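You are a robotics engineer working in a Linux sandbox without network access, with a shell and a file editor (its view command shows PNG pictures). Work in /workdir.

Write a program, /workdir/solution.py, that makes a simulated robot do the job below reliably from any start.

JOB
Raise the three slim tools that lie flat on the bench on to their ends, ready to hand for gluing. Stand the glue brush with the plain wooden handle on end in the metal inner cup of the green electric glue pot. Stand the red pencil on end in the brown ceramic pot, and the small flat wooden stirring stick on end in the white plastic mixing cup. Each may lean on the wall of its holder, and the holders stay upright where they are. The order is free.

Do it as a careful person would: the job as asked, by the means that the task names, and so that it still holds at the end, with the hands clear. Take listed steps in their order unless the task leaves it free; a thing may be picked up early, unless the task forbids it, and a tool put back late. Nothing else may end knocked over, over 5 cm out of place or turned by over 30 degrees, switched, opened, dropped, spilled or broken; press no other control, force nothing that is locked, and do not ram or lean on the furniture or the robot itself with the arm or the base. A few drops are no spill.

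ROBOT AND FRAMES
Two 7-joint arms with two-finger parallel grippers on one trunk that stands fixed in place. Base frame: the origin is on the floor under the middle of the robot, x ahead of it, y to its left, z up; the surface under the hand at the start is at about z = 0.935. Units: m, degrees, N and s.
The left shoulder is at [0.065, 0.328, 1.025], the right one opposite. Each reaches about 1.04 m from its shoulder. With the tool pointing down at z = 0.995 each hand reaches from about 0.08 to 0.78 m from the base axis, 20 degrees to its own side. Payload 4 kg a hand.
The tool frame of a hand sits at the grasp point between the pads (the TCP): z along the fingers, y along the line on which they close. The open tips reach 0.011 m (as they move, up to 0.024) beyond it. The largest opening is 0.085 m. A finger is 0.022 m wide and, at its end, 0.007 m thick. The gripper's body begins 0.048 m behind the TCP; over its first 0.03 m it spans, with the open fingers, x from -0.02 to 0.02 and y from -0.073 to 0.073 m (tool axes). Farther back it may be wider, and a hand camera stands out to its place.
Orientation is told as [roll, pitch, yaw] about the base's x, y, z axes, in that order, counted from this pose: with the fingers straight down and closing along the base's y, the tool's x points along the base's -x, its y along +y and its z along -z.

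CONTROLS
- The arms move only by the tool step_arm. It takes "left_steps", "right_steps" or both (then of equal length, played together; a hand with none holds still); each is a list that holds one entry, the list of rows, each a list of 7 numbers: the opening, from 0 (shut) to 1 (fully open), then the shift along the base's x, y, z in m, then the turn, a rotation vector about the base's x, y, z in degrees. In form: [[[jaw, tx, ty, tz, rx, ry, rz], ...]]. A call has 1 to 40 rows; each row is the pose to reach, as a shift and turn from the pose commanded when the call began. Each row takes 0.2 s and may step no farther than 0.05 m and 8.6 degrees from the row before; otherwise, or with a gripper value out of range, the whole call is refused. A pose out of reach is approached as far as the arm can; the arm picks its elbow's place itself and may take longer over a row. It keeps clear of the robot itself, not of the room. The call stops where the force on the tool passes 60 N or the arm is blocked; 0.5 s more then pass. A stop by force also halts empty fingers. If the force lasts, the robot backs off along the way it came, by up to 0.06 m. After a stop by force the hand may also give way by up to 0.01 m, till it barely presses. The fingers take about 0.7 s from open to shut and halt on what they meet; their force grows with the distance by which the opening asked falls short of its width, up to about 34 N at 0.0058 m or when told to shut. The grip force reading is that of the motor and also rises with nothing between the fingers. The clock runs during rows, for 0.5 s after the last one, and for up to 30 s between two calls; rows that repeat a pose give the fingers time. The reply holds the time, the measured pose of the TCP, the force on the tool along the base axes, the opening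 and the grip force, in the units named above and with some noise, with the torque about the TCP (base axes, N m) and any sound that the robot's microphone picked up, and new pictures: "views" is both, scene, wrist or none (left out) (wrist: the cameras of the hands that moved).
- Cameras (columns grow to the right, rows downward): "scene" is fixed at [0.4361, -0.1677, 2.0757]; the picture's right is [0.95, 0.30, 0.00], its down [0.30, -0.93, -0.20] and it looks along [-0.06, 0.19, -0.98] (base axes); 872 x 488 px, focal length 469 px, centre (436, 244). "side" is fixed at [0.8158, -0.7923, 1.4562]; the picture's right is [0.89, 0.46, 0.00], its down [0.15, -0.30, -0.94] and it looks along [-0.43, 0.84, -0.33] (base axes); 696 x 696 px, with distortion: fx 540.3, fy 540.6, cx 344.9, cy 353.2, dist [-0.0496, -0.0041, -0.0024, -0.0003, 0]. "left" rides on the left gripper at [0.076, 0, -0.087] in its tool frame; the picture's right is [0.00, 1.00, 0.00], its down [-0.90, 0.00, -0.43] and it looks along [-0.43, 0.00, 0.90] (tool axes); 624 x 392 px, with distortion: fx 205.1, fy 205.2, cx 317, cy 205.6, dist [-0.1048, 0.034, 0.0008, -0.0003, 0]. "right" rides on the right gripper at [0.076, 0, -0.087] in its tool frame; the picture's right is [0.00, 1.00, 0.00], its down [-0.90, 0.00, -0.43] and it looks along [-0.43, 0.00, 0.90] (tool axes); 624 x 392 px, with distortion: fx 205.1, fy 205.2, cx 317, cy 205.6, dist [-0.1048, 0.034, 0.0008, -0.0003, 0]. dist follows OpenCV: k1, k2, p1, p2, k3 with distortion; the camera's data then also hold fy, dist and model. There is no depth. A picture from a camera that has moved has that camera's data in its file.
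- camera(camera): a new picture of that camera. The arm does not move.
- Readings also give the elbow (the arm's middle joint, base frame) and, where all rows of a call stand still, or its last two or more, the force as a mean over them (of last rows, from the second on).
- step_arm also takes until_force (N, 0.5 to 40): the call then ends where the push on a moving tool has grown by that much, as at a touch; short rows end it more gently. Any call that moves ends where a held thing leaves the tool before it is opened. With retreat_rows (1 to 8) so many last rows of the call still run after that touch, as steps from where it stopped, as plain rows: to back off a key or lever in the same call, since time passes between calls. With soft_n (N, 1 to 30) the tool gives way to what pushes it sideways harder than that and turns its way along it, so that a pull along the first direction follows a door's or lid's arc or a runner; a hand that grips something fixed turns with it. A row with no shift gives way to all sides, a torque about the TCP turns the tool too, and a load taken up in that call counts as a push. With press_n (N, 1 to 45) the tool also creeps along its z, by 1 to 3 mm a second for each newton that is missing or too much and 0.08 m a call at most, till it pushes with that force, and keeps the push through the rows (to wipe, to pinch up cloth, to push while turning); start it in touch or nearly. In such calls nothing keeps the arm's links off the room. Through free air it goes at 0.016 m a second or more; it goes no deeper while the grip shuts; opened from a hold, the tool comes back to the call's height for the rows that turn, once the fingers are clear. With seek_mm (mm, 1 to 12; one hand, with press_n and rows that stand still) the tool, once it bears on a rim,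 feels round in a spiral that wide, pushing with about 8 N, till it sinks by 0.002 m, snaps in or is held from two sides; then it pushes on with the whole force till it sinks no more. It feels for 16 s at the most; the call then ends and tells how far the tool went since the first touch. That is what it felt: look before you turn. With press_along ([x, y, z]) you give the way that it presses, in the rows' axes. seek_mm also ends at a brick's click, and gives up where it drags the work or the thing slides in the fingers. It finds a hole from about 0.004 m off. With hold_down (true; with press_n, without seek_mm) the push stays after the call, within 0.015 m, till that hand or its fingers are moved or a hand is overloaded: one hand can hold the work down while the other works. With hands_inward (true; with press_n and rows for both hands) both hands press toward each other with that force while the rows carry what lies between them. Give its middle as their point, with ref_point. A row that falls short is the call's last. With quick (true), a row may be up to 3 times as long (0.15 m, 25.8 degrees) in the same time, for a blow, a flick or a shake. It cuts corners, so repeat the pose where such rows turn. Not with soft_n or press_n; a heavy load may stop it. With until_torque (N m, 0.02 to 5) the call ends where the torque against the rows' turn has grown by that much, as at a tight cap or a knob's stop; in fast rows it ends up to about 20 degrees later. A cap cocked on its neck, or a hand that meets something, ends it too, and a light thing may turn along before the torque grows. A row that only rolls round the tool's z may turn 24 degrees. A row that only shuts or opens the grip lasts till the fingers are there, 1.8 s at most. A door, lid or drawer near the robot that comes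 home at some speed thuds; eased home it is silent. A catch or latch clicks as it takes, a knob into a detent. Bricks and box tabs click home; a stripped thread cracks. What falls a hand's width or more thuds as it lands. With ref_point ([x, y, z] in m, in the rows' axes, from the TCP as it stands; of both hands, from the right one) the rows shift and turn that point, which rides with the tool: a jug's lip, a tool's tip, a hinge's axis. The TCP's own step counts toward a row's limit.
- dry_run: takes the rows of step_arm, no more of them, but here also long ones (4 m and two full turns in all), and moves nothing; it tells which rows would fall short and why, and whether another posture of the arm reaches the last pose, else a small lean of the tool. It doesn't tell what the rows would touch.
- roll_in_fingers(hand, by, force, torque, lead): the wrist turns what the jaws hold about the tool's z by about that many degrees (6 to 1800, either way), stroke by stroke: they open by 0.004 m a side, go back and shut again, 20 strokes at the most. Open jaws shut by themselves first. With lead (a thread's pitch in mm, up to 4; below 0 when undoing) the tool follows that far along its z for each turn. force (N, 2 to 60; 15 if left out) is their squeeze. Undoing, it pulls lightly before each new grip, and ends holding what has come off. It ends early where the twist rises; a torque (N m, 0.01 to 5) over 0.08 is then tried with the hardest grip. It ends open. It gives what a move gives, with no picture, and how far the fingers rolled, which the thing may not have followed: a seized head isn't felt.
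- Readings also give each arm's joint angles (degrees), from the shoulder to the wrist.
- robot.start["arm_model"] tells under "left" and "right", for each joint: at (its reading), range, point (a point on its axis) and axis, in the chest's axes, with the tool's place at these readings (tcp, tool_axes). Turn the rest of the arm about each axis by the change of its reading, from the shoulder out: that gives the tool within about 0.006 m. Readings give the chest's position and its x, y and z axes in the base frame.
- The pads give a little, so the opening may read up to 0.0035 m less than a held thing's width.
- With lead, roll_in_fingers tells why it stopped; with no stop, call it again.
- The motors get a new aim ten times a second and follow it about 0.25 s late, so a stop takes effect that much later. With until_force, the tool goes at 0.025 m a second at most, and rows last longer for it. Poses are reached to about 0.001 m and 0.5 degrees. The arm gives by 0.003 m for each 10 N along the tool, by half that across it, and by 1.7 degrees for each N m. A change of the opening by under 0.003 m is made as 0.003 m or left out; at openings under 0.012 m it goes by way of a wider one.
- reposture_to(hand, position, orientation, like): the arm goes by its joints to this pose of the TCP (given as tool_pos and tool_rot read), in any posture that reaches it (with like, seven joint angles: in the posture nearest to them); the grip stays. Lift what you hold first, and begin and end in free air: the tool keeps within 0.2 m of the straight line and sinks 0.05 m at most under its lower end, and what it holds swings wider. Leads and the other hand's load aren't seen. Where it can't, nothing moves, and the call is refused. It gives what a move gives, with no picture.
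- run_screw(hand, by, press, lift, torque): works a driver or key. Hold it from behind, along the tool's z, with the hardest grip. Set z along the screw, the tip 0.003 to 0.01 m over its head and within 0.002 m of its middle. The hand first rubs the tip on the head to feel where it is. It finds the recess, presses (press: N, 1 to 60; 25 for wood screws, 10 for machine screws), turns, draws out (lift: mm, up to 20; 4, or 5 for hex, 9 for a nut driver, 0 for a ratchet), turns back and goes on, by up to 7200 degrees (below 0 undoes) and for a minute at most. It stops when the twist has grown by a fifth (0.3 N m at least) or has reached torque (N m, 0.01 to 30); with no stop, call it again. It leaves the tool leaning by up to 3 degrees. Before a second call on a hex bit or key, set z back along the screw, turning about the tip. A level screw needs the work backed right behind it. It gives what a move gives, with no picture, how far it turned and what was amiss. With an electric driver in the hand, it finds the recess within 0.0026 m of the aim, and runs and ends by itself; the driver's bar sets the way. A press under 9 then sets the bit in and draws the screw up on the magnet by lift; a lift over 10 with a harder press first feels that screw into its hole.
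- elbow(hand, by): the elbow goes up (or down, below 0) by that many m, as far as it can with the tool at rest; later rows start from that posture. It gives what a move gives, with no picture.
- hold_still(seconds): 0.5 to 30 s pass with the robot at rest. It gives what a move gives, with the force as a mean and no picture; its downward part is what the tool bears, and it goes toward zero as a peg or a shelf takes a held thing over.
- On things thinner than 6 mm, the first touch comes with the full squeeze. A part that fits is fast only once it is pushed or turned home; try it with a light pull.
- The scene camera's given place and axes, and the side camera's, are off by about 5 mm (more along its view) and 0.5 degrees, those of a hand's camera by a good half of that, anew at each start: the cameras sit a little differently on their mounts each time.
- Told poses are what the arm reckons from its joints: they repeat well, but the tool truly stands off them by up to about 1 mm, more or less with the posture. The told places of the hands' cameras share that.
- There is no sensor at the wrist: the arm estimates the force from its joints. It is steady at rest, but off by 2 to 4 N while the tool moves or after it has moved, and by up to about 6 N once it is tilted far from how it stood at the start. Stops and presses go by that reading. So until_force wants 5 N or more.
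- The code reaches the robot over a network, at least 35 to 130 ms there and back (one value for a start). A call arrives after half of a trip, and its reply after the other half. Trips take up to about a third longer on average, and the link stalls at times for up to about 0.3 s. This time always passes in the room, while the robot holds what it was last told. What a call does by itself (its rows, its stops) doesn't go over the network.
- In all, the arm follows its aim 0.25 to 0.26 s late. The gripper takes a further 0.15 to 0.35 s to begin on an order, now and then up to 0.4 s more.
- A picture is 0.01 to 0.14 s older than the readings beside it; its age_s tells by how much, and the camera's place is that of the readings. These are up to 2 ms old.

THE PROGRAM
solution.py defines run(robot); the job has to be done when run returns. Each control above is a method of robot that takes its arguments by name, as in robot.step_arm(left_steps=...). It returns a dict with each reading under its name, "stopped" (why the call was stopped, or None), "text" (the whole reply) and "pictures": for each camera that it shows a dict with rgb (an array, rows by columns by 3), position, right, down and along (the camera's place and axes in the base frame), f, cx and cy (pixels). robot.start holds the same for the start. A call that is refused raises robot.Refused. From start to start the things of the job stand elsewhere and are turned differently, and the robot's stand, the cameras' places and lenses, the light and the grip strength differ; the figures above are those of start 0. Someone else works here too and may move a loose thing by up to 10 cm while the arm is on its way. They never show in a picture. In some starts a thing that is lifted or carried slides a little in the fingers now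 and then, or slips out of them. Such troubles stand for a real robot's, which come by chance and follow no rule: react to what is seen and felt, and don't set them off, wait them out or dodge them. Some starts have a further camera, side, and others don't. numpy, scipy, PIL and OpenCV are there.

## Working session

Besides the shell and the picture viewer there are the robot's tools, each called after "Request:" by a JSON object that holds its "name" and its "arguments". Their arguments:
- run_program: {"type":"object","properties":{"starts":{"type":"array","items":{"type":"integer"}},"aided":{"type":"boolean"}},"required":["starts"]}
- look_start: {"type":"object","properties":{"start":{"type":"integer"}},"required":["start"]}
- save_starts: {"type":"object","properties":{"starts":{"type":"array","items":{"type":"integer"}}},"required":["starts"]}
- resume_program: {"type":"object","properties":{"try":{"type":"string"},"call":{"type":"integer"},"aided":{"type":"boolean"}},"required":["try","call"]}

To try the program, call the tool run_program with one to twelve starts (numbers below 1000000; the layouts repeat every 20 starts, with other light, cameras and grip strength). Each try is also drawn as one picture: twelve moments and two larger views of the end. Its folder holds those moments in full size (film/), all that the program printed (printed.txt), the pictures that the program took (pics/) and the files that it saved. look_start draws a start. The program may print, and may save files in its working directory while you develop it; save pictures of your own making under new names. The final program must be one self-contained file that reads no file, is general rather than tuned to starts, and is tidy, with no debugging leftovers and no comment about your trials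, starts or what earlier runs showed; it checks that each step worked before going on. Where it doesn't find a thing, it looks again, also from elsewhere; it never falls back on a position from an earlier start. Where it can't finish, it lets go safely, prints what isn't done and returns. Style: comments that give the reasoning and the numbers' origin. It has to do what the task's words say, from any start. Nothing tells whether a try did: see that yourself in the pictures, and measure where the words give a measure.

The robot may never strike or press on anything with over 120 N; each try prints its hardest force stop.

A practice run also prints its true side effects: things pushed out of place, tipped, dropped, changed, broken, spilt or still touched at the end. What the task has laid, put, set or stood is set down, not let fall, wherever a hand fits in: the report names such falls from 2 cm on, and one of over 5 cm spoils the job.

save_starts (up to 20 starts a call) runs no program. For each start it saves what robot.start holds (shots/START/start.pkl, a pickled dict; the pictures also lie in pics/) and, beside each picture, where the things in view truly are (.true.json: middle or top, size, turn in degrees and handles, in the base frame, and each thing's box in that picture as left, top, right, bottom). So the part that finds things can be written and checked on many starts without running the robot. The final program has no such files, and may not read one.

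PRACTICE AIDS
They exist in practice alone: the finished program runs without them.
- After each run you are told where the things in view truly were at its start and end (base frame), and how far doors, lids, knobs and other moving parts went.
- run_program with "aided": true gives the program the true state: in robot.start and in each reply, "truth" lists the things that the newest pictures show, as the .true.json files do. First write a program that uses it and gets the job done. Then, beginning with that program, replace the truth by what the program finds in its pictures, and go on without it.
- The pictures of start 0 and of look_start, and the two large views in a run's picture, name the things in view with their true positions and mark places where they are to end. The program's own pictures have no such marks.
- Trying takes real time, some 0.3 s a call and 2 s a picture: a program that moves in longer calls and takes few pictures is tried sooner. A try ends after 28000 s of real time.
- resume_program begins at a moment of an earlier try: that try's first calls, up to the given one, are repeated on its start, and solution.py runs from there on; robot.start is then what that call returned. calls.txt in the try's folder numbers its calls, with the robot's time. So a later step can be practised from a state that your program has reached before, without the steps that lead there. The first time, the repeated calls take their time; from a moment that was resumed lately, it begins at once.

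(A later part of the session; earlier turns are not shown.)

```bash
cd /workdir; cat dev/p1_head.py dev/p2_see.py
```

```text
"""Stand the glue brush, the pencil and the stirring stick on end in their holders.

For each tool: find it and its holder, plan a pinch near its upper end, look again from close by,
grip, swing it upright, look at tool and holder once more, lower it to the holder's floor, let go
and see that it stands. All lengths are in m, all angles in degrees, places in the base frame.
"""
import contextlib
import itertools
from collections import namedtuple

import cv2
import numpy as np
from scipy import ndimage
from scipy.spatial import distance
from scipy.spatial.transform import Rotation

# ---------------------------------------------------------------------------------------------
# The things. Sizes are those of the things themselves; every place is found in the pictures.
# ---------------------------------------------------------------------------------------------
BENCH = 0.935                   # height of the bench top, from the task
UP = np.array([0.0, 0.0, 1.0])

# A cue compares two rings about a holder's axis at the height of its rim (0: well inside, 1: just
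# inside, 2: the rim, 3: just outside). The first exceeds the second by so much in this mix of the
# channels (bright, red, yellow). Each figure is about half of what pictures usually show.
Cue = namedtuple("Cue", "ring other mix contrast")
BRIGHT, WARM, METAL = (1, 0, 0), (0, 1, 1), (1, -2, -2)

# radius and rim: of the mouth. gap: between the rings of the cues; it spans the wall as it shows.
# floor: height of the inside floor. A tool is let go with its foot off the axis by offset, close to
# the wall, and leaning on toward it by lean, so that it all but touches the rim. So steep, its foot
# doesn't slide away, as it would from the middle.
Holder = namedtuple("Holder", "name radius rim gap floor lean offset cues")
POT = Holder("glue pot", 0.0535, BENCH + 0.150, 0.005, BENCH + 0.0535, 8.5, 0.027,
             (Cue(2, 3, METAL, 0.15), Cue(2, 1, BRIGHT, 0.10)))                 # a thin bright ring
JAR = Holder("brown pot", 0.028, BENCH + 0.085, 0.004, BENCH + 0.005, 5.7, 0.010,
             (Cue(2, 1, BRIGHT, 0.55), Cue(2, 0, BRIGHT, 0.55)))                # a dark disc
CUP = Holder("mixing cup", 0.038, BENCH + 0.085, 0.003, BENCH + 0.005, 8.5, 0.020,
             (Cue(3, 1, WARM, 0.15), Cue(2, 3, METAL, 0.30), Cue(2, 0, BRIGHT, 0.10)))  # grey disc

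# A part of a tool reaches from begin to end, counted from the foot. It differs from the bench on
# both its sides by low to high in the channels (bright, red, yellow), and has this share in a match.
Part = namedtuple("Part", "begin end share low high")

# A mark is a sharp change of colour that shows on the tool in the hand: so far from the end that
# hangs down, the channels change by about this much toward that end.
Mark = namedtuple("Mark", "at change")

# holds: distances from the middle, toward the upper end, at which the tool may be pinched.
Tool = namedtuple("Tool", "name length width thick holds holder parts marks")
BRUSH = Tool("glue brush", 0.200, 0.014, 0.016, (0.040, 0.055, 0.070), POT, (
    Part(0.000, 0.026, 0.25, (0.20, -0.10, 0.12), (2.50, 0.15, 0.70)),          # yellow bristles
    Part(0.028, 0.055, 0.30, (-1.40, -0.35, -0.45), (1.00, -0.07, -0.04)),      # grey ferrule
    Part(0.057, 0.200, 0.45, (0.25, -0.04, -0.02), (3.00, 0.30, 0.50))),        # wooden handle
    (Mark(0.052, (0, -0.20, -0.25)), Mark(0.023, (0, 0.05, 0.40))))             # the ferrule's ends
# The pencil's lacquer ends 0.012 from its point and 0.023 from its eraser. Either may go down, so
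# both ends are taken alike.
PENCIL = Tool("pencil", 0.172, 0.008, 0.008, (0.032, 0.046, 0.060), JAR, (
    Part(0.0175, 0.1545, 1.00, (-2.00, 0.22, -0.60), (0.90, 1.50, 0.20)),),     # red lacquer
    (Mark(0.0175, (0, -0.80, 0)),))                                             # its end
STICK = Tool("stirring stick", 0.160, 0.012, 0.006, (0.034, 0.047, 0.060), CUP, (
    Part(0.000, 0.160, 1.00, (0.24, -0.06, -0.06), (0.75, 0.10, 0.16)),),       # pale wood
    (Mark(0.000, (0, -0.15, -0.25)),))                                          # its very end
TOOLS = (BRUSH, STICK, PENCIL)

# A tool in space: its lower end (the brush's bristles) and the unit vector from there to its top.
Rod = namedtuple("Rod", "foot axis")


def unit(v):
    return v / np.linalg.norm(v, axis=-1, keepdims=True)


def heading(angle):
    """The level unit vector at this angle from the base's x."""
    a = np.radians(angle)
    return np.stack([np.cos(a), np.sin(a), 0 * a], -1)


def wrap(angle):
    return (angle + 180.0) % 360.0 - 180.0


def along_rod(rod, length, count):
    """Evenly spaced points from foot to top; rods may be stacked along leading axes."""
    steps = np.linspace(0, length, count)[:, None]
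    return rod.foot[..., None, :] + steps * rod.axis[..., None, :]


# ---------------------------------------------------------------------------------------------
# Seeing
# ---------------------------------------------------------------------------------------------
class View:
    """A picture that can be read at points in space. Its three channels are logarithms, so their
    differences between neighbouring places depend on neither exposure nor colour cast."""

    def __init__(self, picture, opening=None):
        self.position = np.array(picture["position"], np.float32)
        self.axes = np.array([picture["right"], picture["down"], picture["along"]], np.float32)
        self.focal = picture["f"], picture.get("fy", picture["f"])
        self.centre = picture["cx"], picture["cy"]
        self.lens = picture.get("dist", [0.0] * 5)
        r, g, b = np.moveaxis(np.log(picture["rgb"].astype(np.float32) + 8), -1, 0)
        self.channels = np.dstack([(r + g + b) / 3, r - g, g - b])      # bright, red, yellow
        if opening is not None:
            self.hide_fingers(opening)

    def pixels(self, points):
        """The columns and rows at which points show."""
        local = (points.astype(np.float32) - self.position) @ self.axes.T
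        depth = np.maximum(local[..., 2], 1e-3)
        x, y = local[..., 0] / depth, local[..., 1] / depth
        k1, k2, p1, p2, k3 = self.lens
        r = np.minimum(x * x + y * y, 4.5)      # beyond the corners the polynomial may fold back
        gain = 1 + r * (k1 + r * (k2 + r * k3)) + 2 * (p1 * y + p2 * x) * (r < 4.5)
        return (self.centre[0] + self.focal[0] * (x * gain + p2 * r),
                self.centre[1] + self.focal[1] * (y * gain + p1 * r))

    def hide_fingers(self, opening):
        """Blanks the hand's own fingers and palm. Their outline is measured in a hand's picture,
        in focal lengths from its centre; the fingers part by 4.5 of these for each m of opening."""
        rows, columns = np.indices(self.channels.shape[:2])
        aside = np.abs(columns - self.centre[0]) / self.focal[0] - 4.5 * opening
        down = (rows - self.centre[1]) / self.focal[1]
        edge = np.interp(aside, [0.11, 0.20, 0.37, 1.05], [0.10, 0.33, 0.35, 0.92])
        self.channels[((aside > -0.015) & (down > edge)) | (down > 0.72)] = np.nan

    def hide(self, tool, rod):
        """Blanks a tool that is in the way, with a few pixels to spare."""
        mask = np.zeros(self.channels.shape[:2], np.uint8)
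        for point in along_rod(rod, tool.length, 80):
            size = 2.5 + self.focal[0] * tool.width / 2 / (self.axes[2] @ (point - self.position))
            cv2.circle(mask, np.int32(np.round(self.pixels(point))).tolist(), round(size), 1, -1)
        self.channels[mask > 0] = np.nan
        return self

    def at(self, points):
        """The channels at a grid of points (rows, columns, 3); nan where they aren't in view."""
        columns, rows = self.pixels(points)
        return cv2.remap(self.channels, np.float32(columns), np.float32(rows), cv2.INTER_LINEAR,
                         borderValue=(np.nan,) * 3)

    def bench_colour(self, centre):
        """The bench's channels about this point: of what is there, it is the brighter half."""
        span = np.linspace(-0.12, 0.12, 25)
        colours = self.at(level_grid(centre, 0.0, span, span)).reshape(-1, 3)
        colours = colours[~np.isnan(colours[:, 0])]
        if not len(colours):
            return np.zeros(3, np.float32)
        return np.median(colours[colours[:, 0] >= np.median(colours[:, 0])], 0)

    def error(self, point):
        """How far off a place at a known height may be: the camera's place and aim are off by
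        about 1.5 % of its distance, and a slanting view draws that out over the bench."""
        sight = self.position - point
        return 0.015 * np.linalg.norm(sight) / max(unit(sight)[2], 0.1) ** 2

    def grain(self, point):
        """The size of a pixel at this point."""
        return np.linalg.norm(point - self.position) / self.focal[0]


UNSEEN = 0.3                    # what a hidden piece counts in a match that runs from 0 to 1
SOFT = (0.22, 0.08, 0.10)       # so far off a part's colours, it counts nothing
BENCH_SPREAD = (0.8, 0.15, 0.18)    # so far the bench's own channels vary, with shadows
DISTINCT = np.float32([0.25, 0.10, 0.10])   # channels so far apart are surely of different things
# An upright tool is at least so much redder than a picture's median; the pot's thermometer isn't.
REDDER = {BRUSH: 0.03, STICK: -0.03, PENCIL: 0.25}


def level_grid(centre, angle, along, across):
    return (np.float32(centre + along[:, None] * heading(angle))[:, None]
            + np.float32(across[:, None] * heading(angle + 90)))


def peak(score, places):
    """The best score, and the middle of the places around it that score all but as well."""
    weight = np.maximum(0, score - score.max() + 0.02)
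    regions = ndimage.label(weight > 0, np.ones((3,) * score.ndim))[0]
    top = regions == regions.flat[score.argmax()]
    return score.max(), weight[top] @ places[top] / weight[top].sum()


def match_rim(view, holder, near, reach, step, possible):
    """The score and the place [x, y] of the best match for the holder's rim about near."""
    centre = np.array([*near, holder.rim])
    gap = max(holder.gap, 1.3 * view.grain(centre))
    radii = holder.radius + np.array([-0.55 * holder.radius, -gap, 0, gap])
    margin, count = int(radii[-1] / step) + 2, round(reach / step)
    span = np.arange(-count - margin, count + margin + 1) * step
    grid = level_grid(centre, 0.0, span, span)
    flat = view.at(grid)
    mixes = [flat @ np.float32(cue.mix) / cue.contrast for cue in holder.cues]
    total, seen, directions = 0, 0, heading(np.arange(0, 360, 10.0))[:, :2]
    for direction in directions:
        rings = [np.s_[i:i + 2 * count + 1, j:j + 2 * count + 1]
                 for i, j in margin + np.int32(np.round(radii[:, None] * direction / step))]
        fits = [mix[rings[cue.ring]] - mix[rings[cue.other]] for mix, cue in zip(mixes, holder.cues)]
        shown = ~np.isnan(fits[0])
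        total = total + np.where(shown, np.clip(np.fmin.reduce(fits), -0.3, 1), 0)
        seen = seen + shown
    score = total / np.maximum(seen, 0.65 * len(directions))     # a part of the rim may be hidden
    places = grid[margin:-margin, margin:-margin, :2]
    return peak(score * possible(places), places)


def has_green_housing(view, place):
    """Tells the glue pot from other metal rings. A seventh to a half of the way round its housing
    shows, and is greener than anything else about."""
    ring = np.array([*place, POT.rim - 0.06]) + 0.075 * heading(np.arange(0, 360, 10.0))
    return np.mean(view.at(ring[None])[..., 1] < -0.05) > 0.08


def part_fits(flat, bench, tool, step, gap):
    """For a strip of picture whose columns run along the tool: how well each spot, held against
    its two sides, looks like each of the tool's parts. The outermost columns are used up."""
    flank = round((tool.width / 2 + gap) / step)
    core = np.ones(2 * round(0.25 * tool.width / step) + 1, np.float32)
    smooth = np.float32([0.25, 0.5, 0.25])
    middle = np.stack(cv2.split(cv2.sepFilter2D(flat, -1, core / len(core), smooth)))
    sides = np.stack(cv2.split(cv2.sepFilter2D(flat, -1, smooth, smooth)))
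    if tool is PENCIL:          # a glint may whiten its top facet, but not those beside it
        across = np.ones((1, 2 * round(0.003 / step) + 1), np.uint8)
        middle[1] = cv2.dilate(np.nan_to_num(flat[..., 1]), across)
    # A tool may overhang the bench's edge. Where something else is beside it, the bench stands in.
    bench = bench[:, None, None]
    foreign = (np.abs(sides - bench) > np.float32(BENCH_SPREAD)[:, None, None]).any(0)
    sides = np.where(foreign, bench, sides)
    left, right = (middle - np.roll(sides, shift, 2) for shift in (flank, -flank))
    for difference in (left, right):
        difference[0] += 2.5 * difference[2]    # knots and shade darken wood, but make it yellower
    least, most = np.minimum(left, right), np.maximum(left, right)
    most[0] = least[0]          # one side may lie in the tool's shadow
    # With the bench on one side only, a bright strip may be no more than the edge itself.
    trust = 1 - np.float32(0.4) * (np.roll(foreign, flank, 1) ^ np.roll(foreign, -flank, 1))
    for part in tool.parts:
        low, high, soft = np.float32([part.low, part.high, SOFT])[..., None, None]
        fit = trust * np.clip(1 - (np.maximum(low - least, most - high) / soft).max(0), 0, 1)
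        yield part, np.where(np.isnan(fit), np.float32(UNSEEN), fit)


def match_rod(view, tool, near, reach, angles, step, possible):
    """The score and [x, y of the middle, angle from foot to top] of the lying tool's best match."""
    centre = np.array([*near, BENCH + 0.7 * tool.thick])
    gap, pace = max(0.003, 1.3 * view.grain(centre)), 2 * step      # pace: along the tool
    half, beyond = round(tool.length / 2 / pace), round(0.016 / pace)
    count, margin = round(reach / pace), round((tool.width / 2 + gap) / step)
    along = np.arange(-count - half - beyond, count + half + beyond + 1) * pace
    across = np.arange(-2 * count - margin, 2 * count + margin + 1) * step
    bench, scores, places = view.bench_colour(centre), [], []
    for angle in angles:
        grid, score = level_grid(centre, angle, along, across), 0
        for part, fit in part_fits(view.at(grid), bench, tool, step, gap):
            first, last = (beyond + round(2 * half * at / tool.length) for at in (part.begin, part.end))
            # What runs on beyond a part's end is something longer, like a piano key.
            windows = [(first, last, 1.0), (first - beyond, first, -0.2), (last, last + beyond, -0.2)]
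            sums = np.cumsum(fit[:, margin:-margin], 0)
            for a, b, weight in windows:
                mean = (sums[b:][:2 * count + 1] - sums[a:][:2 * count + 1]) / (b - a)
                score = score + part.share * weight * mean
        place = grid[half + beyond:-half - beyond, margin:-margin]
        place[..., 2] = angle
        scores.append(score * possible(place[..., :2]))
        places.append(place)
    return peak(np.array(scores), np.array(places))


def match(view, thing, near, reach, possible):
    """Searches the square about near coarsely, and then the best place in it finely."""
    if isinstance(thing, Holder):
        place = match_rim(view, thing, near, reach, 0.002, possible)[1]
        score, place = match_rim(view, thing, place, 0.004, 0.0005, possible)
        return score * (thing is not POT or has_green_housing(view, place)), place
    angles = np.arange(0, 360 if thing is BRUSH else 180, 4.0)
    place = match_rod(view, thing, near, reach, angles, 0.0025, possible)[1]
    return match_rod(view, thing, place[:2], 0.012, place[2] + np.arange(-4, 4.1, 0.5), 0.0007, possible)


def match_standing(view, tool, centre):
    """For each way in which the tool can lean in its holder: how well the picture shows it so.
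    An upright tool is lit from the side and seen against anything, so all that is asked is a
    strip of its width and of one colour, wood's or lacquer's, that differs from both its sides."""
    holder = tool.holder
    inner = holder.radius - tool.width / 2
    ring = heading(np.arange(0, 360, 6.0))
    disc = np.array([[x, y, 0] for x, y in itertools.product(np.linspace(-1, 1, 15), repeat=2)
                     if np.hypot(x, y) <= 1])
    rest = np.repeat(np.array([*centre, holder.rim]) + inner * ring, len(disc), 0)
    foot = np.tile(np.array([*centre, holder.floor]) + inner * disc, (len(ring), 1))
    axis = unit(rest - foot)
    # From the rim up to 0.025 short of the top, where a pencil's lacquer ends.
    steps = np.linspace(0.003, tool.length - 0.025 - np.linalg.norm(rest - foot, axis=1), 12).T
    points = rest[:, None] + steps[..., None] * axis[:, None]
    across = np.cross(axis, unit(rest - view.position))[:, None]
    side, scores = unit(across), []
    least_red = np.nanmedian(view.channels[..., 1]) + REDDER[tool]
    for error in (-0.003, 0.0, 0.003):      # of the camera's place
        middle, *flanks = (view.at(points + side * (error + k * (tool.width / 2 + 0.003)))
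                           for k in (0, 1, -1))
        apart = np.minimum(*[np.linalg.norm((middle - flank) / DISTINCT, axis=-1) for flank in flanks])
        drift = np.linalg.norm((middle - middle[:, 5:6]) / DISTINCT, axis=-1)
        fit = np.clip(np.minimum(apart, 2.5 - drift), 0, 1) * (middle[..., 1] > least_red)
        scores.append(np.nan_to_num(fit, nan=UNSEEN).mean(1))
    # Seen within 30 degrees of end-on, any speck would pass for the tool.
    return np.max(scores, 0) * (np.linalg.norm(across[:, 0], axis=1) > 0.5)



def match_held(view, tool, rods):
    """How well a hand's picture shows the tool in its fingers as each of the rods. The fingers
    keep it in the camera's own plane, so it runs up the middle of the picture whatever it does;
    what tells is the rows at which its marks show."""
    above = cv2.blur(view.channels, (3, 1))[:int(view.centre[1])]       # the fingers end lower down
    columns = int(view.centre[0]) + np.arange(-10, 11)
    flank = round(view.focal[0] * (tool.width / 2 + 0.003) / 0.11)      # it is never nearer than 0.11
    middle, score = above[:, columns], 0
    apart = np.minimum(*[np.linalg.norm((middle - above[:, columns + k]) / DISTINCT, axis=-1)
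                         for k in (flank, -flank)])
    for mark in tool.marks:
        level = middle @ mark.change / np.dot(mark.change, mark.change)     # rises by 1 at the mark
        rise = ndimage.gaussian_filter(-level, (1.5, 1), order=(1, 0))
        fit = rise / (np.abs(rise) + 0.1)
        fit[0] = 0.4            # for a mark beyond the picture's top: half of a clear one
        if mark is tool.marks[0]:       # up to it there is a plain strip, and no farther
            plain = np.clip(np.minimum(apart, 3 * (0.8 - level + np.median(level[-60:], 0))), 0, 1)
            passed = np.maximum.accumulate(np.pad(fit[6:], ((0, 6), (0, 0)))[::-1])[::-1]
            fit += np.cumsum(plain[::-1] - 0.5, 0)[::-1] / 80 - 0.5 * passed
        rows = view.pixels(rods.foot + mark.at * rods.axis)[1]
        score = score + fit[np.clip(np.int32(np.round(rows)), 0, len(above) - 1)]
    return score.max(-1)
```

```bash
cd /workdir; cat dev/p3_plan.py
```

```text
# ---------------------------------------------------------------------------------------------
# Planning. A pose is [x, y, z, yaw, pitch, bank]. Pitch swings the hand about the line on which
# the fingers close, which is what stands a pinched tool up; bank then leans it to the side.
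# ---------------------------------------------------------------------------------------------
DOWN = np.diag([-1.0, 1.0, -1.0])   # the tool's axes at roll = pitch = yaw = 0
FULL = 0.085                        # largest opening
PICK_OPENING = 0.032                # 0.009 to spare on each side of the widest tool
RELEASE_OPENING = 0.040
TIP_REACH = 0.024                   # of the nearly shut fingertips beyond the TCP
TIP_HALF = 0.011                    # half a finger's width
HOVER = 0.10                        # above the pinch: fingertips and tool clear the small holders
TRAVEL = BENCH + 0.235              # TCP height at which the fingertips clear a standing pencil
OVER_RIM = 0.03                     # of the tool's foot, before it is lowered
DRAW_BACK = 0.07                    # along the fingers, after letting go
CAMERA_AT = np.array([0.076, 0.0, -0.087])      # in the tool frame, from the task
MAST = (-0.07, 0.0)                 # of the robot's head, as measured in the scene pictures
OWN_GAP = 0.125                     # the robot halts a link this near its mast or its other arm
DETOURS = list(itertools.product((-0.06, 0.0, 0.06), (-0.06, 0.0, 0.06), (0.0, 0.06)))    # halfway
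SIDES = {"left": 1.0, "right": -1.0}
REJECT = 100.0                      # a plan that costs this much is not carried out


def rotation(rpy):
    return Rotation.from_euler("xyz", rpy, degrees=True).as_matrix() @ DOWN


def axes_of(pose):
    """The tool's axes as columns, for poses stacked in any shape."""
    ahead, pitch, bank = heading(pose[..., 3]), np.radians(pose[..., 4:5]), np.radians(pose[..., 5:])
    up = np.cos(bank) * UP - np.sin(bank) * np.cross(UP, ahead)
    x = -np.cos(pitch) * ahead + np.sin(pitch) * up
    z = -np.sin(pitch) * ahead - np.cos(pitch) * up
    return np.stack([x, np.cross(z, x), z], -1)


def pose_of(position, axes):
    yaw, bank, pitch = Rotation.from_matrix(axes @ DOWN).as_euler("ZXY", degrees=True)
    return np.array([*position, yaw, pitch, bank])


def to_world(pose, points):
    """Points in the tool frame, (..., n, 3), placed by poses (..., 6)."""
    return pose[..., None, :3] + points @ np.swapaxes(axes_of(pose), -1, -2)


def placed(pose, held):
    """Where a rod that is held so in the tool frame is when the hand is at the pose."""
    return Rod(pose[:3] + held.foot @ axes_of(pose).T, held.axis @ axes_of(pose).T)


def slant_of(held):
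    """The pitch of the hand at which a held rod lies level."""
    return np.degrees(np.arctan2(-held.axis[..., 2], -held.axis[..., 0]))


def shifted(held, swing, slide):
    """The held rod after it has swung away from the hand about the pads, and slid out of them."""
    reach = -held.foot[0] / held.axis[0]
    angle = np.radians(slant_of(held) + swing)
    axis = -np.stack([np.cos(angle), 0 * angle, np.sin(angle)], -1)
    return Rod(held.foot + reach * held.axis - np.expand_dims(reach + slide, -1) * axis, axis)


def with_yaw_near(pose, other):
    return np.array([*pose[:3], other[3] + wrap(pose[3] - other[3]), *pose[4:]])


def raised(pose, by):
    out = np.array(pose, float)
    out[..., 2] += by
    return out


def at_least(pose, height):
    return raised(pose, np.maximum(0.0, height - pose[..., 2]))


def backed(pose, by):
    """The pose drawn back along the fingers."""
    out = np.array(pose, float)
    out[..., :3] -= np.expand_dims(by, -1) * axes_of(pose)[..., 2]
    return out


def between(corners, counts):
    """Straight legs through corner poses, with so many steps each: (..., sum(counts), 6)."""
    legs = [a[..., None, :] + np.arange(1, n + 1)[:, None] / n * (b - a)[..., None, :]
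            for a, b, n in zip(corners, corners[1:], counts)]
    return np.concatenate(legs, -2)


def parking(hand):
    """Beside the work, high enough to swing the hand round, and out of the scene camera's way."""
    return np.array([0.29, 0.46 * SIDES[hand], BENCH + 0.255])


class Arm:
    """The arm's kinematics, to tell beforehand how near a path takes each joint to its end."""

    def __init__(self, start, hand):
        model, chest = start["arm_model"][hand], np.array(start["chest axes"])
        origin = np.array(start["chest position"])
        self.at = np.array(model["at"])
        self.low, self.high = np.array(model["range"]).T
        self.points = origin + np.array(model["point"] + [model["tcp"]]) @ chest
        self.axes = unit(np.array(model["axis"]) @ chest)
        self.tool = (np.array(model["tool_axes"]) @ chest).T
        self.cross = [np.cross(np.eye(3), axis) for axis in self.axes]
        self.postures = self.parked_postures(hand)
        # Its links have to keep off the mast and off the other arm, parked as its mirror image.
        mast = np.array([[*MAST, z] for z in np.arange(1.1, 1.7, 0.07)])
        self.obstacles = np.vstack([mast, self.links(self.forward(self.postures)[0])[0] * [1, -1, 1]])

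    def forward(self, q):
        """For joint angles (n, 7): points on the 7 axes and the TCP, the axes, the tool's axes."""
        angle = np.radians(q - self.at)[..., None, None]
        turn = np.broadcast_to(np.eye(3), (len(q), 3, 3))
        points, axes = [np.broadcast_to(self.points[0], (len(q), 3))], []
        for j, k in enumerate(self.cross):
            axes.append(turn @ self.axes[j])
            turn = turn @ (np.eye(3) + np.sin(angle[:, j]) * k + (1 - np.cos(angle[:, j])) * (k @ k))
            points.append(points[-1] + turn @ (self.points[j + 1] - self.points[j]))
        return np.stack(points, 1), np.stack(axes, 1), turn @ self.tool

    @staticmethod
    def links(points):
        """Points 0.07 apart or so from the shoulder by the elbow and the wrist to the TCP."""
        return between([points[:, joint] for joint in (1, 3, 5, 7)], [6, 5, 4])

    def step(self, q, pose):
        """The smallest joint move toward the pose: the arm's own way of following rows."""
        points, axes, tool = self.forward(q)
        twist = 0.5 * np.cross(tool, axes_of(pose), axis=1).sum(2)
        error = np.concatenate([pose[:, :3] - points[:, 7], twist], 1)
        jacobian = np.concatenate([np.cross(axes, points[:, 7:] - points[:, :7]), axes], 2)
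        gram = np.swapaxes(jacobian, 1, 2) @ jacobian + 1e-4 * np.eye(6)
        return np.degrees(jacobian @ np.linalg.solve(gram, error[..., None]))[..., 0], points

    def follow(self, q, paths):
        """Joint angles at the end of paths (n, steps, 6), and what each path costs the joints."""
        spare, low, near = np.full((3, len(q)), np.inf)
        jerk, miss = np.zeros((2, len(q)))
        for pose in np.swapaxes(paths, 0, 1):
            before = q
            for _ in range(2):
                move, points = self.step(q, pose)
                q = q + np.clip(move, -40, 40)
            spare = np.minimum(spare, np.minimum(q - self.low, self.high - q).min(1))
            jerk = np.maximum(jerk, np.abs(q - before).max(1))
            miss = np.maximum(miss, np.linalg.norm(points[:, 7] - pose[:, :3], axis=1))
            low = np.minimum(low, points[:, 3, 2])
            apart = distance.cdist(self.links(points).reshape(-1, 3), self.obstacles)
            near = np.minimum(near, apart.reshape(len(q), -1).min(1))
        # 15 degrees to spare cover the few by which the arm departs from this model. Big joint
        # moves for a small step mean a singular posture. The elbow is to stay over everything.
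        cost = (np.maximum(0, 15 - spare) ** 2 / 15 + 0.3 * np.maximum(0, jerk - 22)
                + 100 * np.maximum(0, BENCH + 0.30 - low) + crowding(near - OWN_GAP, 0.09))
        return q, cost + REJECT * ((spare < 2) | (miss > 0.02) | (near < OWN_GAP))

    def parked_postures(self, hand):
        """Postures at the parking place with the elbow up and out: shoulder and wrist bent either
        way, each with the hand rolled to four angles across the last joint's range."""
        q = np.array([[-110.0, 18.0, -115.0, 86.0, 17.0, 98.0, 60.0]])
        pose = np.array([[*parking(hand), 90 * SIDES[hand], 0.0, 0.0]])
        for _ in range(20):
            q = q + 0.5 * self.step(q, pose)[0]
        q1, q2, q3, q4, q5, q6, _ = q[0]
        return np.array([[*shoulder, q4, *wrist, roll]
                         for shoulder in ((q1, q2, q3), (q1 + 180, -q2, q3 + 180))
                         for wrist in ((q5, q6), (q5 - 180, -q6)) for roll in (-135, -45, 45, 135)])

    def pose(self, q):
        points, _, tool = self.forward(q[None])
        return pose_of(points[0, 7], tool[0])


def hand_spheres(opening):
    """Spheres [x, y, z, radius] in the tool frame that cover the hand, as seen from the side."""
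    half = opening / 2
    spheres = [[0, 0, -0.095, 0.042], [0, 0, -0.14, 0.046], [0, 0, -0.19, 0.046],   # palm, wrist
               [0, 0, -0.24, 0.048], [0, 0, -0.30, 0.060],
               [-0.038, 0, -0.10, 0.032], [0.078, 0, -0.098, 0.027]]                # boxes on it
    for s in (1, -1):
        spheres += [[0.006, s * (half + 0.003), 0.017, 0.007],                      # fingertip
                    [-0.006, s * (half + 0.003), 0.017, 0.007],
                    [0, s * (half + 0.005), 0.0, 0.012],
                    [0, s * (half + 0.018), -0.022, 0.016],                         # linkage
                    [0, s * (half / 2 + 0.037), -0.043, 0.017],
                    [0, s * 0.054, -0.066, 0.017], [0, s * 0.018, -0.048, 0.022],
                    [0.075, s * 0.028, -0.147, 0.026]]                              # white plate
    return np.array(spheres)


class Room:
    """What hand and tool must keep off: upright cylinders, balls and the back of the bench."""

    def __init__(self, pot):
        # Posts are [x, y, radius, top]. These are the robot's mast and shoulders.
        self.posts = [[*MAST, 0.06, 2.0], [0.06, 0.33, 0.06, 1.09], [0.06, -0.33, 0.06, 1.09]]
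        self.balls = []     # [x, y, z, radius]
        # Till the glue pot is found, the hands keep to the front two thirds of their reach.
        self.edge, self.clutter, self.shelf = 0.20, 0.42, 0.60
        if pot is not None:
            # As measured in the pictures: the bench begins 0.5 before the pot's axis, the piano
            # keys and trays 0.235 and the shelf 0.04. Then the pot's housing, the thermometer on
            # its far rim, the glue jar and the bottles.
            x, y = pot
            self.edge, self.clutter, self.shelf = x - 0.5, x - 0.235, x - 0.04
            self.posts += [[x, y, 0.080, BENCH + 0.130], [x + 0.05, y, 0.012, BENCH + 0.195],
                           [x - 0.01, y + 0.20, 0.040, BENCH + 0.10],
                           [x + 0.11, y + 0.31, 0.11, BENCH + 0.30]]

    def gaps(self, points):
        """The distance from each point to the nearest obstacle (the bench top is not one)."""
        x, y, z = np.moveaxis(points.astype(np.float32), -1, 0)

        def corner(side, above):
            outside = np.hypot(np.maximum(side, 0), np.maximum(above, 0))
            return outside + np.minimum(np.maximum(side, above), 0)

        # The keys and trays are up to 0.055 high; the shelf's underside is 0.44 above the bench.
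        gap = np.minimum(corner(self.clutter - x, z - BENCH - 0.055),
                         corner(self.shelf - x, BENCH + 0.44 - z))
        for px, py, radius, top in self.posts:
            gap = np.minimum(gap, corner(np.hypot(x - px, y - py) - radius, z - top))
        for px, py, pz, radius in self.balls:
            gap = np.minimum(gap, np.sqrt((x - px) ** 2 + (y - py) ** 2 + (z - pz) ** 2) - radius)
        return gap

    def hand_gap(self, poses, opening):
        """The hand's least clearance along paths (n, steps, 6); only fingers may near the bench."""
        spheres = hand_spheres(opening)
        points = to_world(poses, spheres[:, :3])
        over_bench = np.where(spheres[:, 2] < -0.03, points[..., 2] - BENCH, 1.0)
        return (np.minimum(self.gaps(points), over_bench) - spheres[:, 3]).min((-1, -2))

    def carry_cost(self, poses, held, tool):
        """What paths (n, steps, 6) cost with the tool in the hand (one rod for each path): for want
        of room, and for each bit of the way that isn't over free bench, where a slip does least harm."""
        points = to_world(poses, along_rod(held, tool.length, 8)[:, None])
        gap = (np.minimum(self.gaps(points), points[..., 2] - BENCH) - tool.width / 2).min((-1, -2))
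        below = self.gaps(points * [1, 1, 0] + (BENCH + 0.02) * UP)
        harm = (below < 0.015) + 4 * np.clip((self.edge + 0.05 - points[..., 0]) / 0.05, 0, 1)
        # Should it sag by some 35 degrees on the way, it had better not sweep a holder along.
        sag = 0.6 * np.linalg.norm(points[..., :2] - poses[..., None, :2], axis=-1, keepdims=True)
        sagged = np.maximum(0, self.gaps(points - sag * UP).min((-1, -2)))
        return (crowding(self.hand_gap(poses[:, 1::2], tool.width), 0.04) + crowding(gap, 0.022)
                + 8 * harm.mean((-1, -2)) + 0.3 * crowding(sagged, 0.015))


def crowding(gap, wanted):
    """The cost of a clearance: none at the wanted one, 20 at a touch, and rising fast beyond."""
    return 20 * np.maximum(0, 1 - gap / wanted) ** 2 + 4000 * np.maximum(0, -gap)


def viewing_pose(target, yaw, pitch, away):
    """The poses from which the hand's camera sees the target straight along the fingers, which is
    the middle of the part of its picture that they leave free."""
    pose = np.stack(np.broadcast_arrays(0.0, 0.0, 0.0, yaw, pitch, 0.0), -1)
    pose[..., :3] = target - axes_of(pose) @ CAMERA_AT
    return backed(pose, away)


# flip: the end that lies as the rod's top goes down. tilt: of the fingers toward the end that goes
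# down; the hand's camera is on that side too, so that it sees the holder. hold: as in Tool.holds.
Pinch = namedtuple("Pinch", "flip tilt hold")


def pinch_height(tilt):
    """The lowest corner of the pads goes right down to the bench: the stick is only 0.006 thick."""
    return BENCH + 0.0005 + TIP_REACH * np.cos(np.radians(tilt)) + TIP_HALF * np.sin(np.radians(tilt))


def pinch_pose(tool, rod, pinch):
    """The pose that pinches the lying rod, and the rod as it then sits in the tool frame."""
    middle = rod.foot + rod.axis * tool.length / 2
    axis = -rod.axis if pinch.flip else rod.axis
    position = middle + axis * (pinch.hold + TIP_REACH * np.sin(np.radians(pinch.tilt)))
    position[2] = pinch_height(pinch.tilt)
    pose = np.array([*position, np.degrees(np.arctan2(axis[1], axis[0])), pinch.tilt, 0.0])
    axes = axes_of(pose)
    return pose, Rod((middle - axis * tool.length / 2 - position) @ axes, axis @ axes)


def standing_pose(holder, centre, held, yaw, offset):
    """The poses at which held rods stand in the holder. They lean toward the hand: a tool that has
    sagged in the fingers has its foot farther ahead, and so still finds the mouth."""
    pitch = slant_of(held) - 90 - holder.lean
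    pose = np.stack(np.broadcast_arrays(0.0, 0.0, 0.0, yaw, pitch, 0.0), -1)
    foot = to_world(pose, held.foot[..., None, :])[..., 0, :]
    pose[..., :3] = np.array([*centre, holder.floor + 0.002]) - offset * heading(yaw) - foot
    return pose


def plan_carry(arm, room, tool, centre, q, begin, held, detours):
    """For n arms that hold the tool at the poses begin: m ways into the holder for each. Returns
    their costs (n, m) and corners (n, m, 4, 6): on the way, viewing the holder, over it, standing."""
    holder = tool.holder
    which, turn, away, bend = [g.ravel() for g in np.meshgrid(
        range(len(q)), np.arange(-240.0, 241.0, 20.0), (0.23, 0.27), range(len(detours)), indexing="ij")]
    held, detour = Rod(held.foot[which], held.axis[which]), np.array(detours)[bend]
    stand, over = (standing_pose(holder, centre, held, begin[which, 3] + turn, share * holder.offset)
                   for share in (1.0, 0.7))     # the foot enters with room to spare
    over = raised(over, holder.rim - holder.floor + OVER_RIM)
    view = viewing_pose(np.array([*centre, holder.rim]), stand[:, 3], -44.0, away)
    via = (begin[which] + view) / 2
    via[:, :3] += detour
    way = between([begin[which], via, view, over], [8, 8, 4])
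    last = between([over, stand, backed(stand, DRAW_BACK)], [3, 2])
    cost = (arm.follow(q[which], np.concatenate([way, last], 1))[1] + np.abs(turn) / 90
            + 15 * np.linalg.norm(detour, axis=1))
    ok = cost < REJECT
    cost[ok] += (room.carry_cost(way[ok], Rod(held.foot[ok], held.axis[ok]), tool)
                 + crowding(room.hand_gap(last[ok], RELEASE_OPENING), 0.025))
    return cost.reshape(len(q), -1), np.stack([via, view, over, stand], 1).reshape(len(q), -1, 4, 6)


Plan = namedtuple("Plan", "cost hand pinch posture pose")


def plan_pick(hand, room, tool, rod, centre):
    """The ways in which this hand can fetch the tool and stand it up. It may set out as it stands
    (posture None), or after changing to one of its parked postures."""
    flips = (False,) if tool is BRUSH else (False, True)    # the bristles go into the glue
    pinches = [Pinch(*p) for p in itertools.product(flips, (0, 15, 30), tool.holds)]
    poses, helds = zip(*[pinch_pose(tool, rod, pinch) for pinch in pinches])
    poses, held = np.array(poses), Rod(*map(np.array, zip(*helds)))
    cost = crowding(room.hand_gap(between([raised(poses, HOVER), poses], [6]), PICK_OPENING), 0.02)
    # Upright pads have the longest hold on the tool, and near its middle the least twist to bear.
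    cost += [p.tilt / 15 + 60 * (p.hold - tool.holds[0]) for p in pinches]

    postures = np.vstack([hand.joints, hand.arm.postures])
    starts = np.array([hand.aim] + [hand.arm.pose(q) for q in hand.arm.postures])
    i, j, k = np.indices((len(pinches), len(postures), 2)).reshape(3, -1)
    goal = poses[i].copy()
    turn = wrap(goal[:, 3] - starts[j, 3])
    goal[:, 3] = starts[j, 3] + turn - k * 360 * np.sign(turn)      # the short or the long way round
    keep = np.abs(goal[:, 3] - starts[j, 3]) < np.where(j == 0, 270, 120)
    i, j, goal = i[keep], j[keep], goal[keep]
    way = between(approach(starts[j], goal) + [goal, raised(goal, HOVER)], [2, 16, 3, 3, 3])
    q, strain = hand.arm.follow(postures[j], way)
    cost = cost[i] + strain + 4 * (j > 0) + np.abs(goal[:, 3] - starts[j, 3]) / 180

    best = np.argsort(cost)[:200]
    best = best[cost[best] < REJECT]
    if not len(best):
        return []
    i, j, goal = i[best], j[best], goal[best]
    cost = cost[best] + plan_carry(hand.arm, room, tool, centre, q[best], raised(goal, HOVER),
                                   Rod(held.foot[i], held.axis[i]), [0.02 * UP])[0].min(1)
    return [Plan(cost[n], hand, pinches[i[n]], postures[j[n]] if j[n] else None, goal[n])
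            for n in np.flatnonzero(cost < REJECT)]


def approach(start, goal):
    """The corners of the way from start to hovering over goal: up, across and down."""
    return [start, at_least(start, TRAVEL), at_least(goal, TRAVEL), raised(goal, HOVER)]
```

```bash
cd /workdir; cat dev/p4_move.py; cat dev/spy.py
```

```text
# ---------------------------------------------------------------------------------------------
# Moving
# ---------------------------------------------------------------------------------------------
class Setback(Exception):
    """A step didn't work. The hands make safe, and the next attempt begins with a new look."""


class Hand:
    """One arm and its gripper: turns paths into rows and keeps the latest readings."""

    def __init__(self, robot, name):
        self.robot, self.name, self.arm = robot, name, Arm(robot.start, name)
        self.jaw = FULL
        self.note(robot.start)
        self.aim = self.pose        # the pose last commanded; its yaw runs on beyond half a turn
        self.pinched = self.held = None     # a tool in the tool frame: as it was gripped, and now
        self.origin, self.bias = None, 0.0  # the pose of the pinch, and where the tool's marks show

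    def note(self, reply):
        self.stopped = reply.get("stopped")
        self.pose = pose_of(reply[self.name + "_tool_pos"], rotation(reply[self.name + "_tool_rot"]))
        self.joints = np.array(reply[self.name + "_joint angles"])
        self.elbow = np.array(reply[self.name + "_elbow"])
        self.opening = reply[self.name + "_opening"]

    def holding(self):
        return self.jaw == 0 and self.opening > 0.003       # empty fingers read 0

    def play(self, poses, **options):
        """Runs the poses as rows. True on arrival."""
        for first in range(0, len(poses), 40):
            part = poses[first:first + 40]
            turns = Rotation.from_matrix(axes_of(part) @ axes_of(self.aim).T).as_rotvec(degrees=True)
            rows = np.c_[np.full(len(part), self.jaw / FULL), part[:, :3] - self.aim[:3], turns]
            steps = {self.name + "_steps": [rows.tolist()]}
            self.note(self.robot.step_arm(**steps, views="none", **options))
            # How far the hand is from each row, with 0.002 m counted for a degree.
            turned = Rotation.from_matrix(axes_of(part) @ axes_of(self.pose).T).magnitude()
            off = np.maximum(np.linalg.norm(part[:, :3] - self.pose[:3], axis=1), np.degrees(turned) / 500)
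            if self.stopped or off[-1] > 0.006:
                self.aim = with_yaw_near(self.pose, part[off.argmin()])
                return False
            self.aim = part[-1]
        return True

    def move(self, corners, pace=1.0, **options):
        """Along straight legs through the corners, easing in and out. True on arrival."""
        poses = np.vstack([self.aim, *corners])
        step = np.diff(poses, axis=0)
        # A row may be 0.05 and 8.6 degrees long; this stays a fifth below that.
        effort = np.maximum(np.linalg.norm(step[:, :3], axis=1) / 0.04,
                            (np.hypot(step[:, 3], step[:, 4]) + np.abs(step[:, 5])) / 7.0) / pace
        done = np.r_[0, np.cumsum(effort + 1e-9)]
        count = int(np.ceil(done[-1])) + 2
        speed = np.minimum(1, (np.minimum(np.arange(count), np.arange(count)[::-1]) + 1) / 3)
        at = np.cumsum(speed) / speed.sum() * done[-1]
        return self.play(np.stack([np.interp(at, done, column) for column in poses.T], 1), **options)

    def go(self, corners, pace=1.0, **options):
        """A move through free air, which has to arrive."""
        if not self.move(corners, pace, **options):
            raise Setback(f"the {self.name} hand didn't arrive ({self.stopped or 'out of reach'})")

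    def grip(self, opening):
        """The fingers take up to 0.75 s to begin and 0.7 s to move: 5 rows and the pause after."""
        self.jaw = opening
        self.play(np.tile(self.aim, (5, 1)))

    def reposture(self, q):
        pose = self.arm.pose(q)
        angles = Rotation.from_matrix(axes_of(pose) @ DOWN).as_euler("xyz", degrees=True)
        try:
            self.note(self.robot.reposture_to(hand=self.name, position=pose[:3].tolist(),
                                              orientation=angles.tolist(), like=q.tolist()))
        except self.robot.Refused:
            return False
        self.aim = with_yaw_near(self.pose, pose)
        return not self.stopped

    def look(self):
        return View(self.robot.camera(camera=self.name)["pictures"][self.name], self.opening)

    def turns(self):
        """Yaws to choose among: a full turn and a little more about the present one."""
        return self.aim[3] + np.arange(-200.0, 201.0, 20.0)

    def travel(self, room, goals, extra=0.0):
        """Up to the height of free travel, and on to the one of the goals that suits best."""
        start = np.tile(self.aim, (len(goals), 1))
        above = at_least(start, TRAVEL)
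        way = between([start, above, goals], [3, 20])
        cost = (self.arm.follow(np.tile(self.joints, (len(goals), 1)), way)[1] + extra
                + 3 * crowding(room.hand_gap(way[:, 2:], self.jaw), 0.03)
                + np.abs(goals[:, 3] - start[:, 3]) / 90)
        return cost.min() < REJECT and self.move([above[0], goals[cost.argmin()]])

    def parked(self):
        return np.linalg.norm(self.pose[:3] - parking(self.name)) < 0.02

    def park(self, room):
        """Takes the hand beside the work, and the elbow out beyond the shoulder."""
        goals = np.array([[*parking(self.name), yaw, 0, 0] for yaw in self.turns()])
        if not (self.parked() or self.travel(room, goals)):
            # No straight way there: by the joints then, from high enough for their wider swing.
            self.move([at_least(self.aim, TRAVEL + 0.06)])
        if not self.parked() or self.elbow[1] * SIDES[self.name] < 0.38:
            nearest = np.linalg.norm(self.arm.postures - self.joints, axis=1).argsort()
            if not any(self.reposture(q) for q in self.arm.postures[nearest[:6]]) and not self.parked():
                raise Setback(f"the {self.name} hand can't get out of the way")

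    def take(self, tool, held):
        """Notes a tool just pinched. It still lies flat, so a picture tells how far out its marks
        seem to be, through the errors of pinch and camera; later ones are held against that."""
        self.pinched, self.held, self.origin = held, held, self.aim
        slides = np.arange(-0.015, 0.0151, 0.001)
        score = match_held(self.look(), tool, placed(self.pose, shifted(held, 0.0, slides)))
        self.bias = slides[np.argmax(score - 10 * np.abs(slides))]

    def has_sagged(self, tool, view):
        """Whether the tool has shifted in the fingers by more than the view can err; if so, that
        is noted. By its weight it can only swing down and slide out."""
        if not self.holding():
            raise Setback("it slipped out")
        swing, slide = (g.ravel() for g in np.meshgrid(np.arange(0.0, 60.0), np.arange(0, 0.021, 0.001)))
        score = match_held(view, tool, placed(self.pose, shifted(self.pinched, swing, slide + self.bias)))
        rods = shifted(self.pinched, swing, slide)
        moved = np.linalg.norm(rods.foot - self.held.foot, axis=1) > 0.008
        # A clear mark scores 0.8. Of what explains the picture, the least change is believed.
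        best = np.argmax(score - 0.002 * swing - 8 * slide - 0.15 * moved)
        if moved[best]:
            self.held = Rod(rods.foot[best], rods.axis[best])
        return moved[best]

    def put_down(self, room, tool):
        """Lays the held tool down again where it was, or as near to that as there is room now."""
        # Tilted farther, the palm would near the bench; the bench then swings the tool back.
        tilt = min(slant_of(self.held), 35.0)
        x, y, _, yaw = self.origin[:4]
        shifts = np.array(list(itertools.product(np.linspace(-0.1, 0.1, 9), repeat=2)))
        goals = np.array([[x + dx, y + dy, pinch_height(tilt), yaw, tilt, 0.0] for dx, dy in shifts])
        start = np.tile(self.aim, (len(goals), 1))
        corners = [at_least(start, TRAVEL + 0.05), at_least(goals, TRAVEL + 0.05), raised(goals, 0.025)]
        best = self.best_way(room, tool, between([start, *corners], [2, 16, 8]), shifts)
        if self.move([corner[best] for corner in corners], 0.7):
            self.move([goals[best]], 0.1, until_force=8)

    def best_way(self, room, tool, ways, shifts):
        """Which of the ways suits the held tool and the arm best; each ends so far out of the line."""
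        return np.argmin(room.carry_cost(ways, Rod(*(v[None] for v in self.held)), tool)
                         + self.arm.follow(np.tile(self.joints, (len(ways), 1)), ways)[1]
                         + 10 * np.linalg.norm(shifts, axis=1))

    def make_safe(self, room, tool):
        """Sets down what the hand holds, and draws it up from the bench."""
        if self.holding():
            self.put_down(room, tool)
        if self.jaw == 0:
            self.grip(PICK_OPENING)
        self.move([at_least(self.aim, BENCH + HOVER + TIP_REACH)], 0.5)




# ---- development wrapper: logs only ----
_run=run
def run(robot):
    import pickle,time,traceback,sys
    np.set_printoptions(precision=3,suppress=True,linewidth=200)
    T={}; LOG=[]; HELD=[]; LINES=[]; st={'t':0.,'tool':None,'job':None}
    TN={POT:'glue pot liner',JAR:'brush jar',CUP:'mixing cup'}; NAMES=set(TN.values())|{t.name for t in TOOLS}
    def say(*a): LINES.append(f"{st['t']:6.1f} "+' '.join(map(str,a)))
    def upd(r):
        for t in r.get('truth') or []:
            if t['name'] in NAMES:
                o=T.get(t['name']); T[t['name']]=t
                if o and t['name'] in TN.values() and np.linalg.norm(np.subtract(o['centre'],t['centre']))>.004: say('!!HOLDER SHIFT',t['name'],o['centre'],t['centre'],t['tilt'])
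                elif o and o['centre'][2]<.95 and t['centre'][2]<.95 and np.linalg.norm(np.subtract(o['centre'],t['centre']))>.008: say('!!TOOL SHIFT',t['name'],o['centre'],t['centre'],o['yaw'],t['yaw'])
    upd(robot.start)
    def chain():
        f=sys._getframe(2); out=[]
        while f:
            if f.f_code.co_name in Job.__dict__ and f.f_code.co_name not in('run','attempt'): out.append(f.f_code.co_name)
            f=f.f_back
        return '/'.join(out[::-1])
    class R:
        start=robot.start; Refused=robot.Refused
        def __getattr__(s,n):
            def call(**k):
                try: r=getattr(robot,n)(**k)
                except robot.Refused as e: say('!!REFUSED',n,chain(),str(e)[:200]); raise
                st['t']=r.get('clock',st['t']); upd(r)
                if n=='dry_run' and 'short' in r['text']: say('!!DRY',chain(),r['text'][-170:])
                if n=='reposture_to': say(' reposture',chain(),k['hand'],np.round(k['like']).tolist())
                if n=='step_arm' and 'out of reach' in r['text']: say('!!REACH',chain(),[l for l in r['text'].split('\n') if 'out of reach' in l][0][-150:])
                if r.get('stopped'): say('!!STOP',chain(),r['stopped'][:110])
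                if n=='camera':
                    c=k['camera']; h=[h for h in st['job'].hands if h.name==c]; h=h[0] if h else None
                    t=st['tool']; seen=[x['name'] for x in r.get('truth') or []]
                    LOG.append((chain(),t and t.name,h and h.name,h and h.pose,h and h.opening,r['pictures'][c],dict(T)))
                    st['n']=len(LOG)-1; HELD.append(st.get('held'))
                return r
            return call
    def wrapf(name,post):
        f=getattr(Job,name)
        def g(self,*a,**k):
            st['job']=self
            if name=='attempt': st['tool']=a[0]; say('==',a[0].name)
            r=f(self,*a,**k); post(self,r,*a); return r
        setattr(Job,name,g)
    G=globals(); m0=G['match']; s0=G['match_standing']
    def m(view,thing,near,reach,*a,**k):
        s,p=m0(view,thing,near,reach,*a,**k); st.setdefault('M',[]).append((st.get('n'),thing.name,np.array(near),reach,s,p.copy())); x=T.get(TN.get(thing,thing.name)); e=''
        if x:
            d=np.linalg.norm(p[:2]-x['centre'][:2]); e=f'err {1000*d:.0f}'+(' !!FALSE' if d>.03 and s>=SURE[thing] else '')
        say('   match',st.get('n'),chain(),thing.name,f'{s:.2f}',p,e); return s,p
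    def ms(view,tool,c):
        s=s0(view,tool,c); x=T.get(tool.name,{}); S=st.setdefault('S',[])
        if S and (S[-1][0]!=st.get('n')-1 or S[-1][1] is not tool): S.clear()
        S.append((st.get('n'),tool,s)); two=np.sort([a[2] for a in S],0)[-2].max() if len(S)>1 else -1
        say('   standing',st.get('n'),tool.name,f'{s.max():.2f} two {two:.2f}','true',x.get('tilt'),x.get('foot_top_z')); return s
    hs=Hand.has_sagged; tk=Hand.take
    def rep(self,tool,tag):
        r=self.held; c=(np.array(T[tool.name]['centre'])-self.pose[:3])@axes_of(self.pose); e=r.foot+r.axis*tool.length/2
        d=np.linalg.norm((c-e)[::2]); say('   gauge',st.get('n'),chain(),f'slant {slant_of(r):.0f} (from {slant_of(self.pinched):.0f}) foot moved {1000*np.linalg.norm(r.foot-self.pinched.foot):.0f} bias {1000*self.bias:.0f} err',(1000*(e-c)).round(0),'!!GAUGE' if d>.011 else '',tag)
    def hs2(self,tool,view):
        r=hs(self,tool,view); rep(self,tool,'!!SAG' if r else ''); return r
    def tk2(self,tool,held): tk(self,tool,held); rep(self,tool,'')
    Hand.has_sagged=hs2; Hand.take=tk2
    G['print']=lambda *a:say('!!PRINT',*a)
    G['match']=m; G['match_standing']=ms
    def ph(s,p,t):
        h=pinch_pose(t,rod_at(t,s.places[t]),p[1])[1]; st['held']=h; st['nom']=(1000*(h.foot+h.axis*t.length/2)).round(1)
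        say(' plan',t.name,p[0].name,tuple(p[1]),p[0].joints.round().tolist(),st.pop('pc',''))
    wrapf('attempt',lambda *a:0); wrapf('hover',ph)
    wrapf('fetch',lambda s,r,t:say(' fetched')); wrapf('stand',lambda s,r,*a:say(' stood',r))
    p0=Hand.play
    def play(self,poses,**k):
        r=p0(self,poses,**k)
        if not r and not self.stopped: say('!!SHORT',chain(),self.pose,poses[-1],self.joints)
        return r
    Hand.play=play
    P0=G['plan_pick']
    def pp(hand,*a):
        r=P0(hand,*a); st.setdefault('pc',[]).append((hand.name,len(r),round(min([p.cost for p in r],default=-1),1))); return r
    G['plan_pick']=pp
    exec(EXPERIMENT,G,dict(say=say,T=T,st=st,robot=robot))
    t0=time.process_time()
    try: _run(R())
    except Exception: say('!!CRASH',traceback.format_exc())
    st['tool']=None; R().camera(camera='scene')
    say('END cpu',round(time.process_time()-t0),[(t.name,T[t.name]['tilt']) for t in TOOLS if t.name in T])
    pickle.dump([h and tuple(h) for h in HELD],open('held.pkl','wb')); pickle.dump(st['M'],open('matches.pkl','wb')); pickle.dump(LOG,open('log.pkl','wb')); open('lines.txt','w').write('\n'.join(LINES)+'\n')
```

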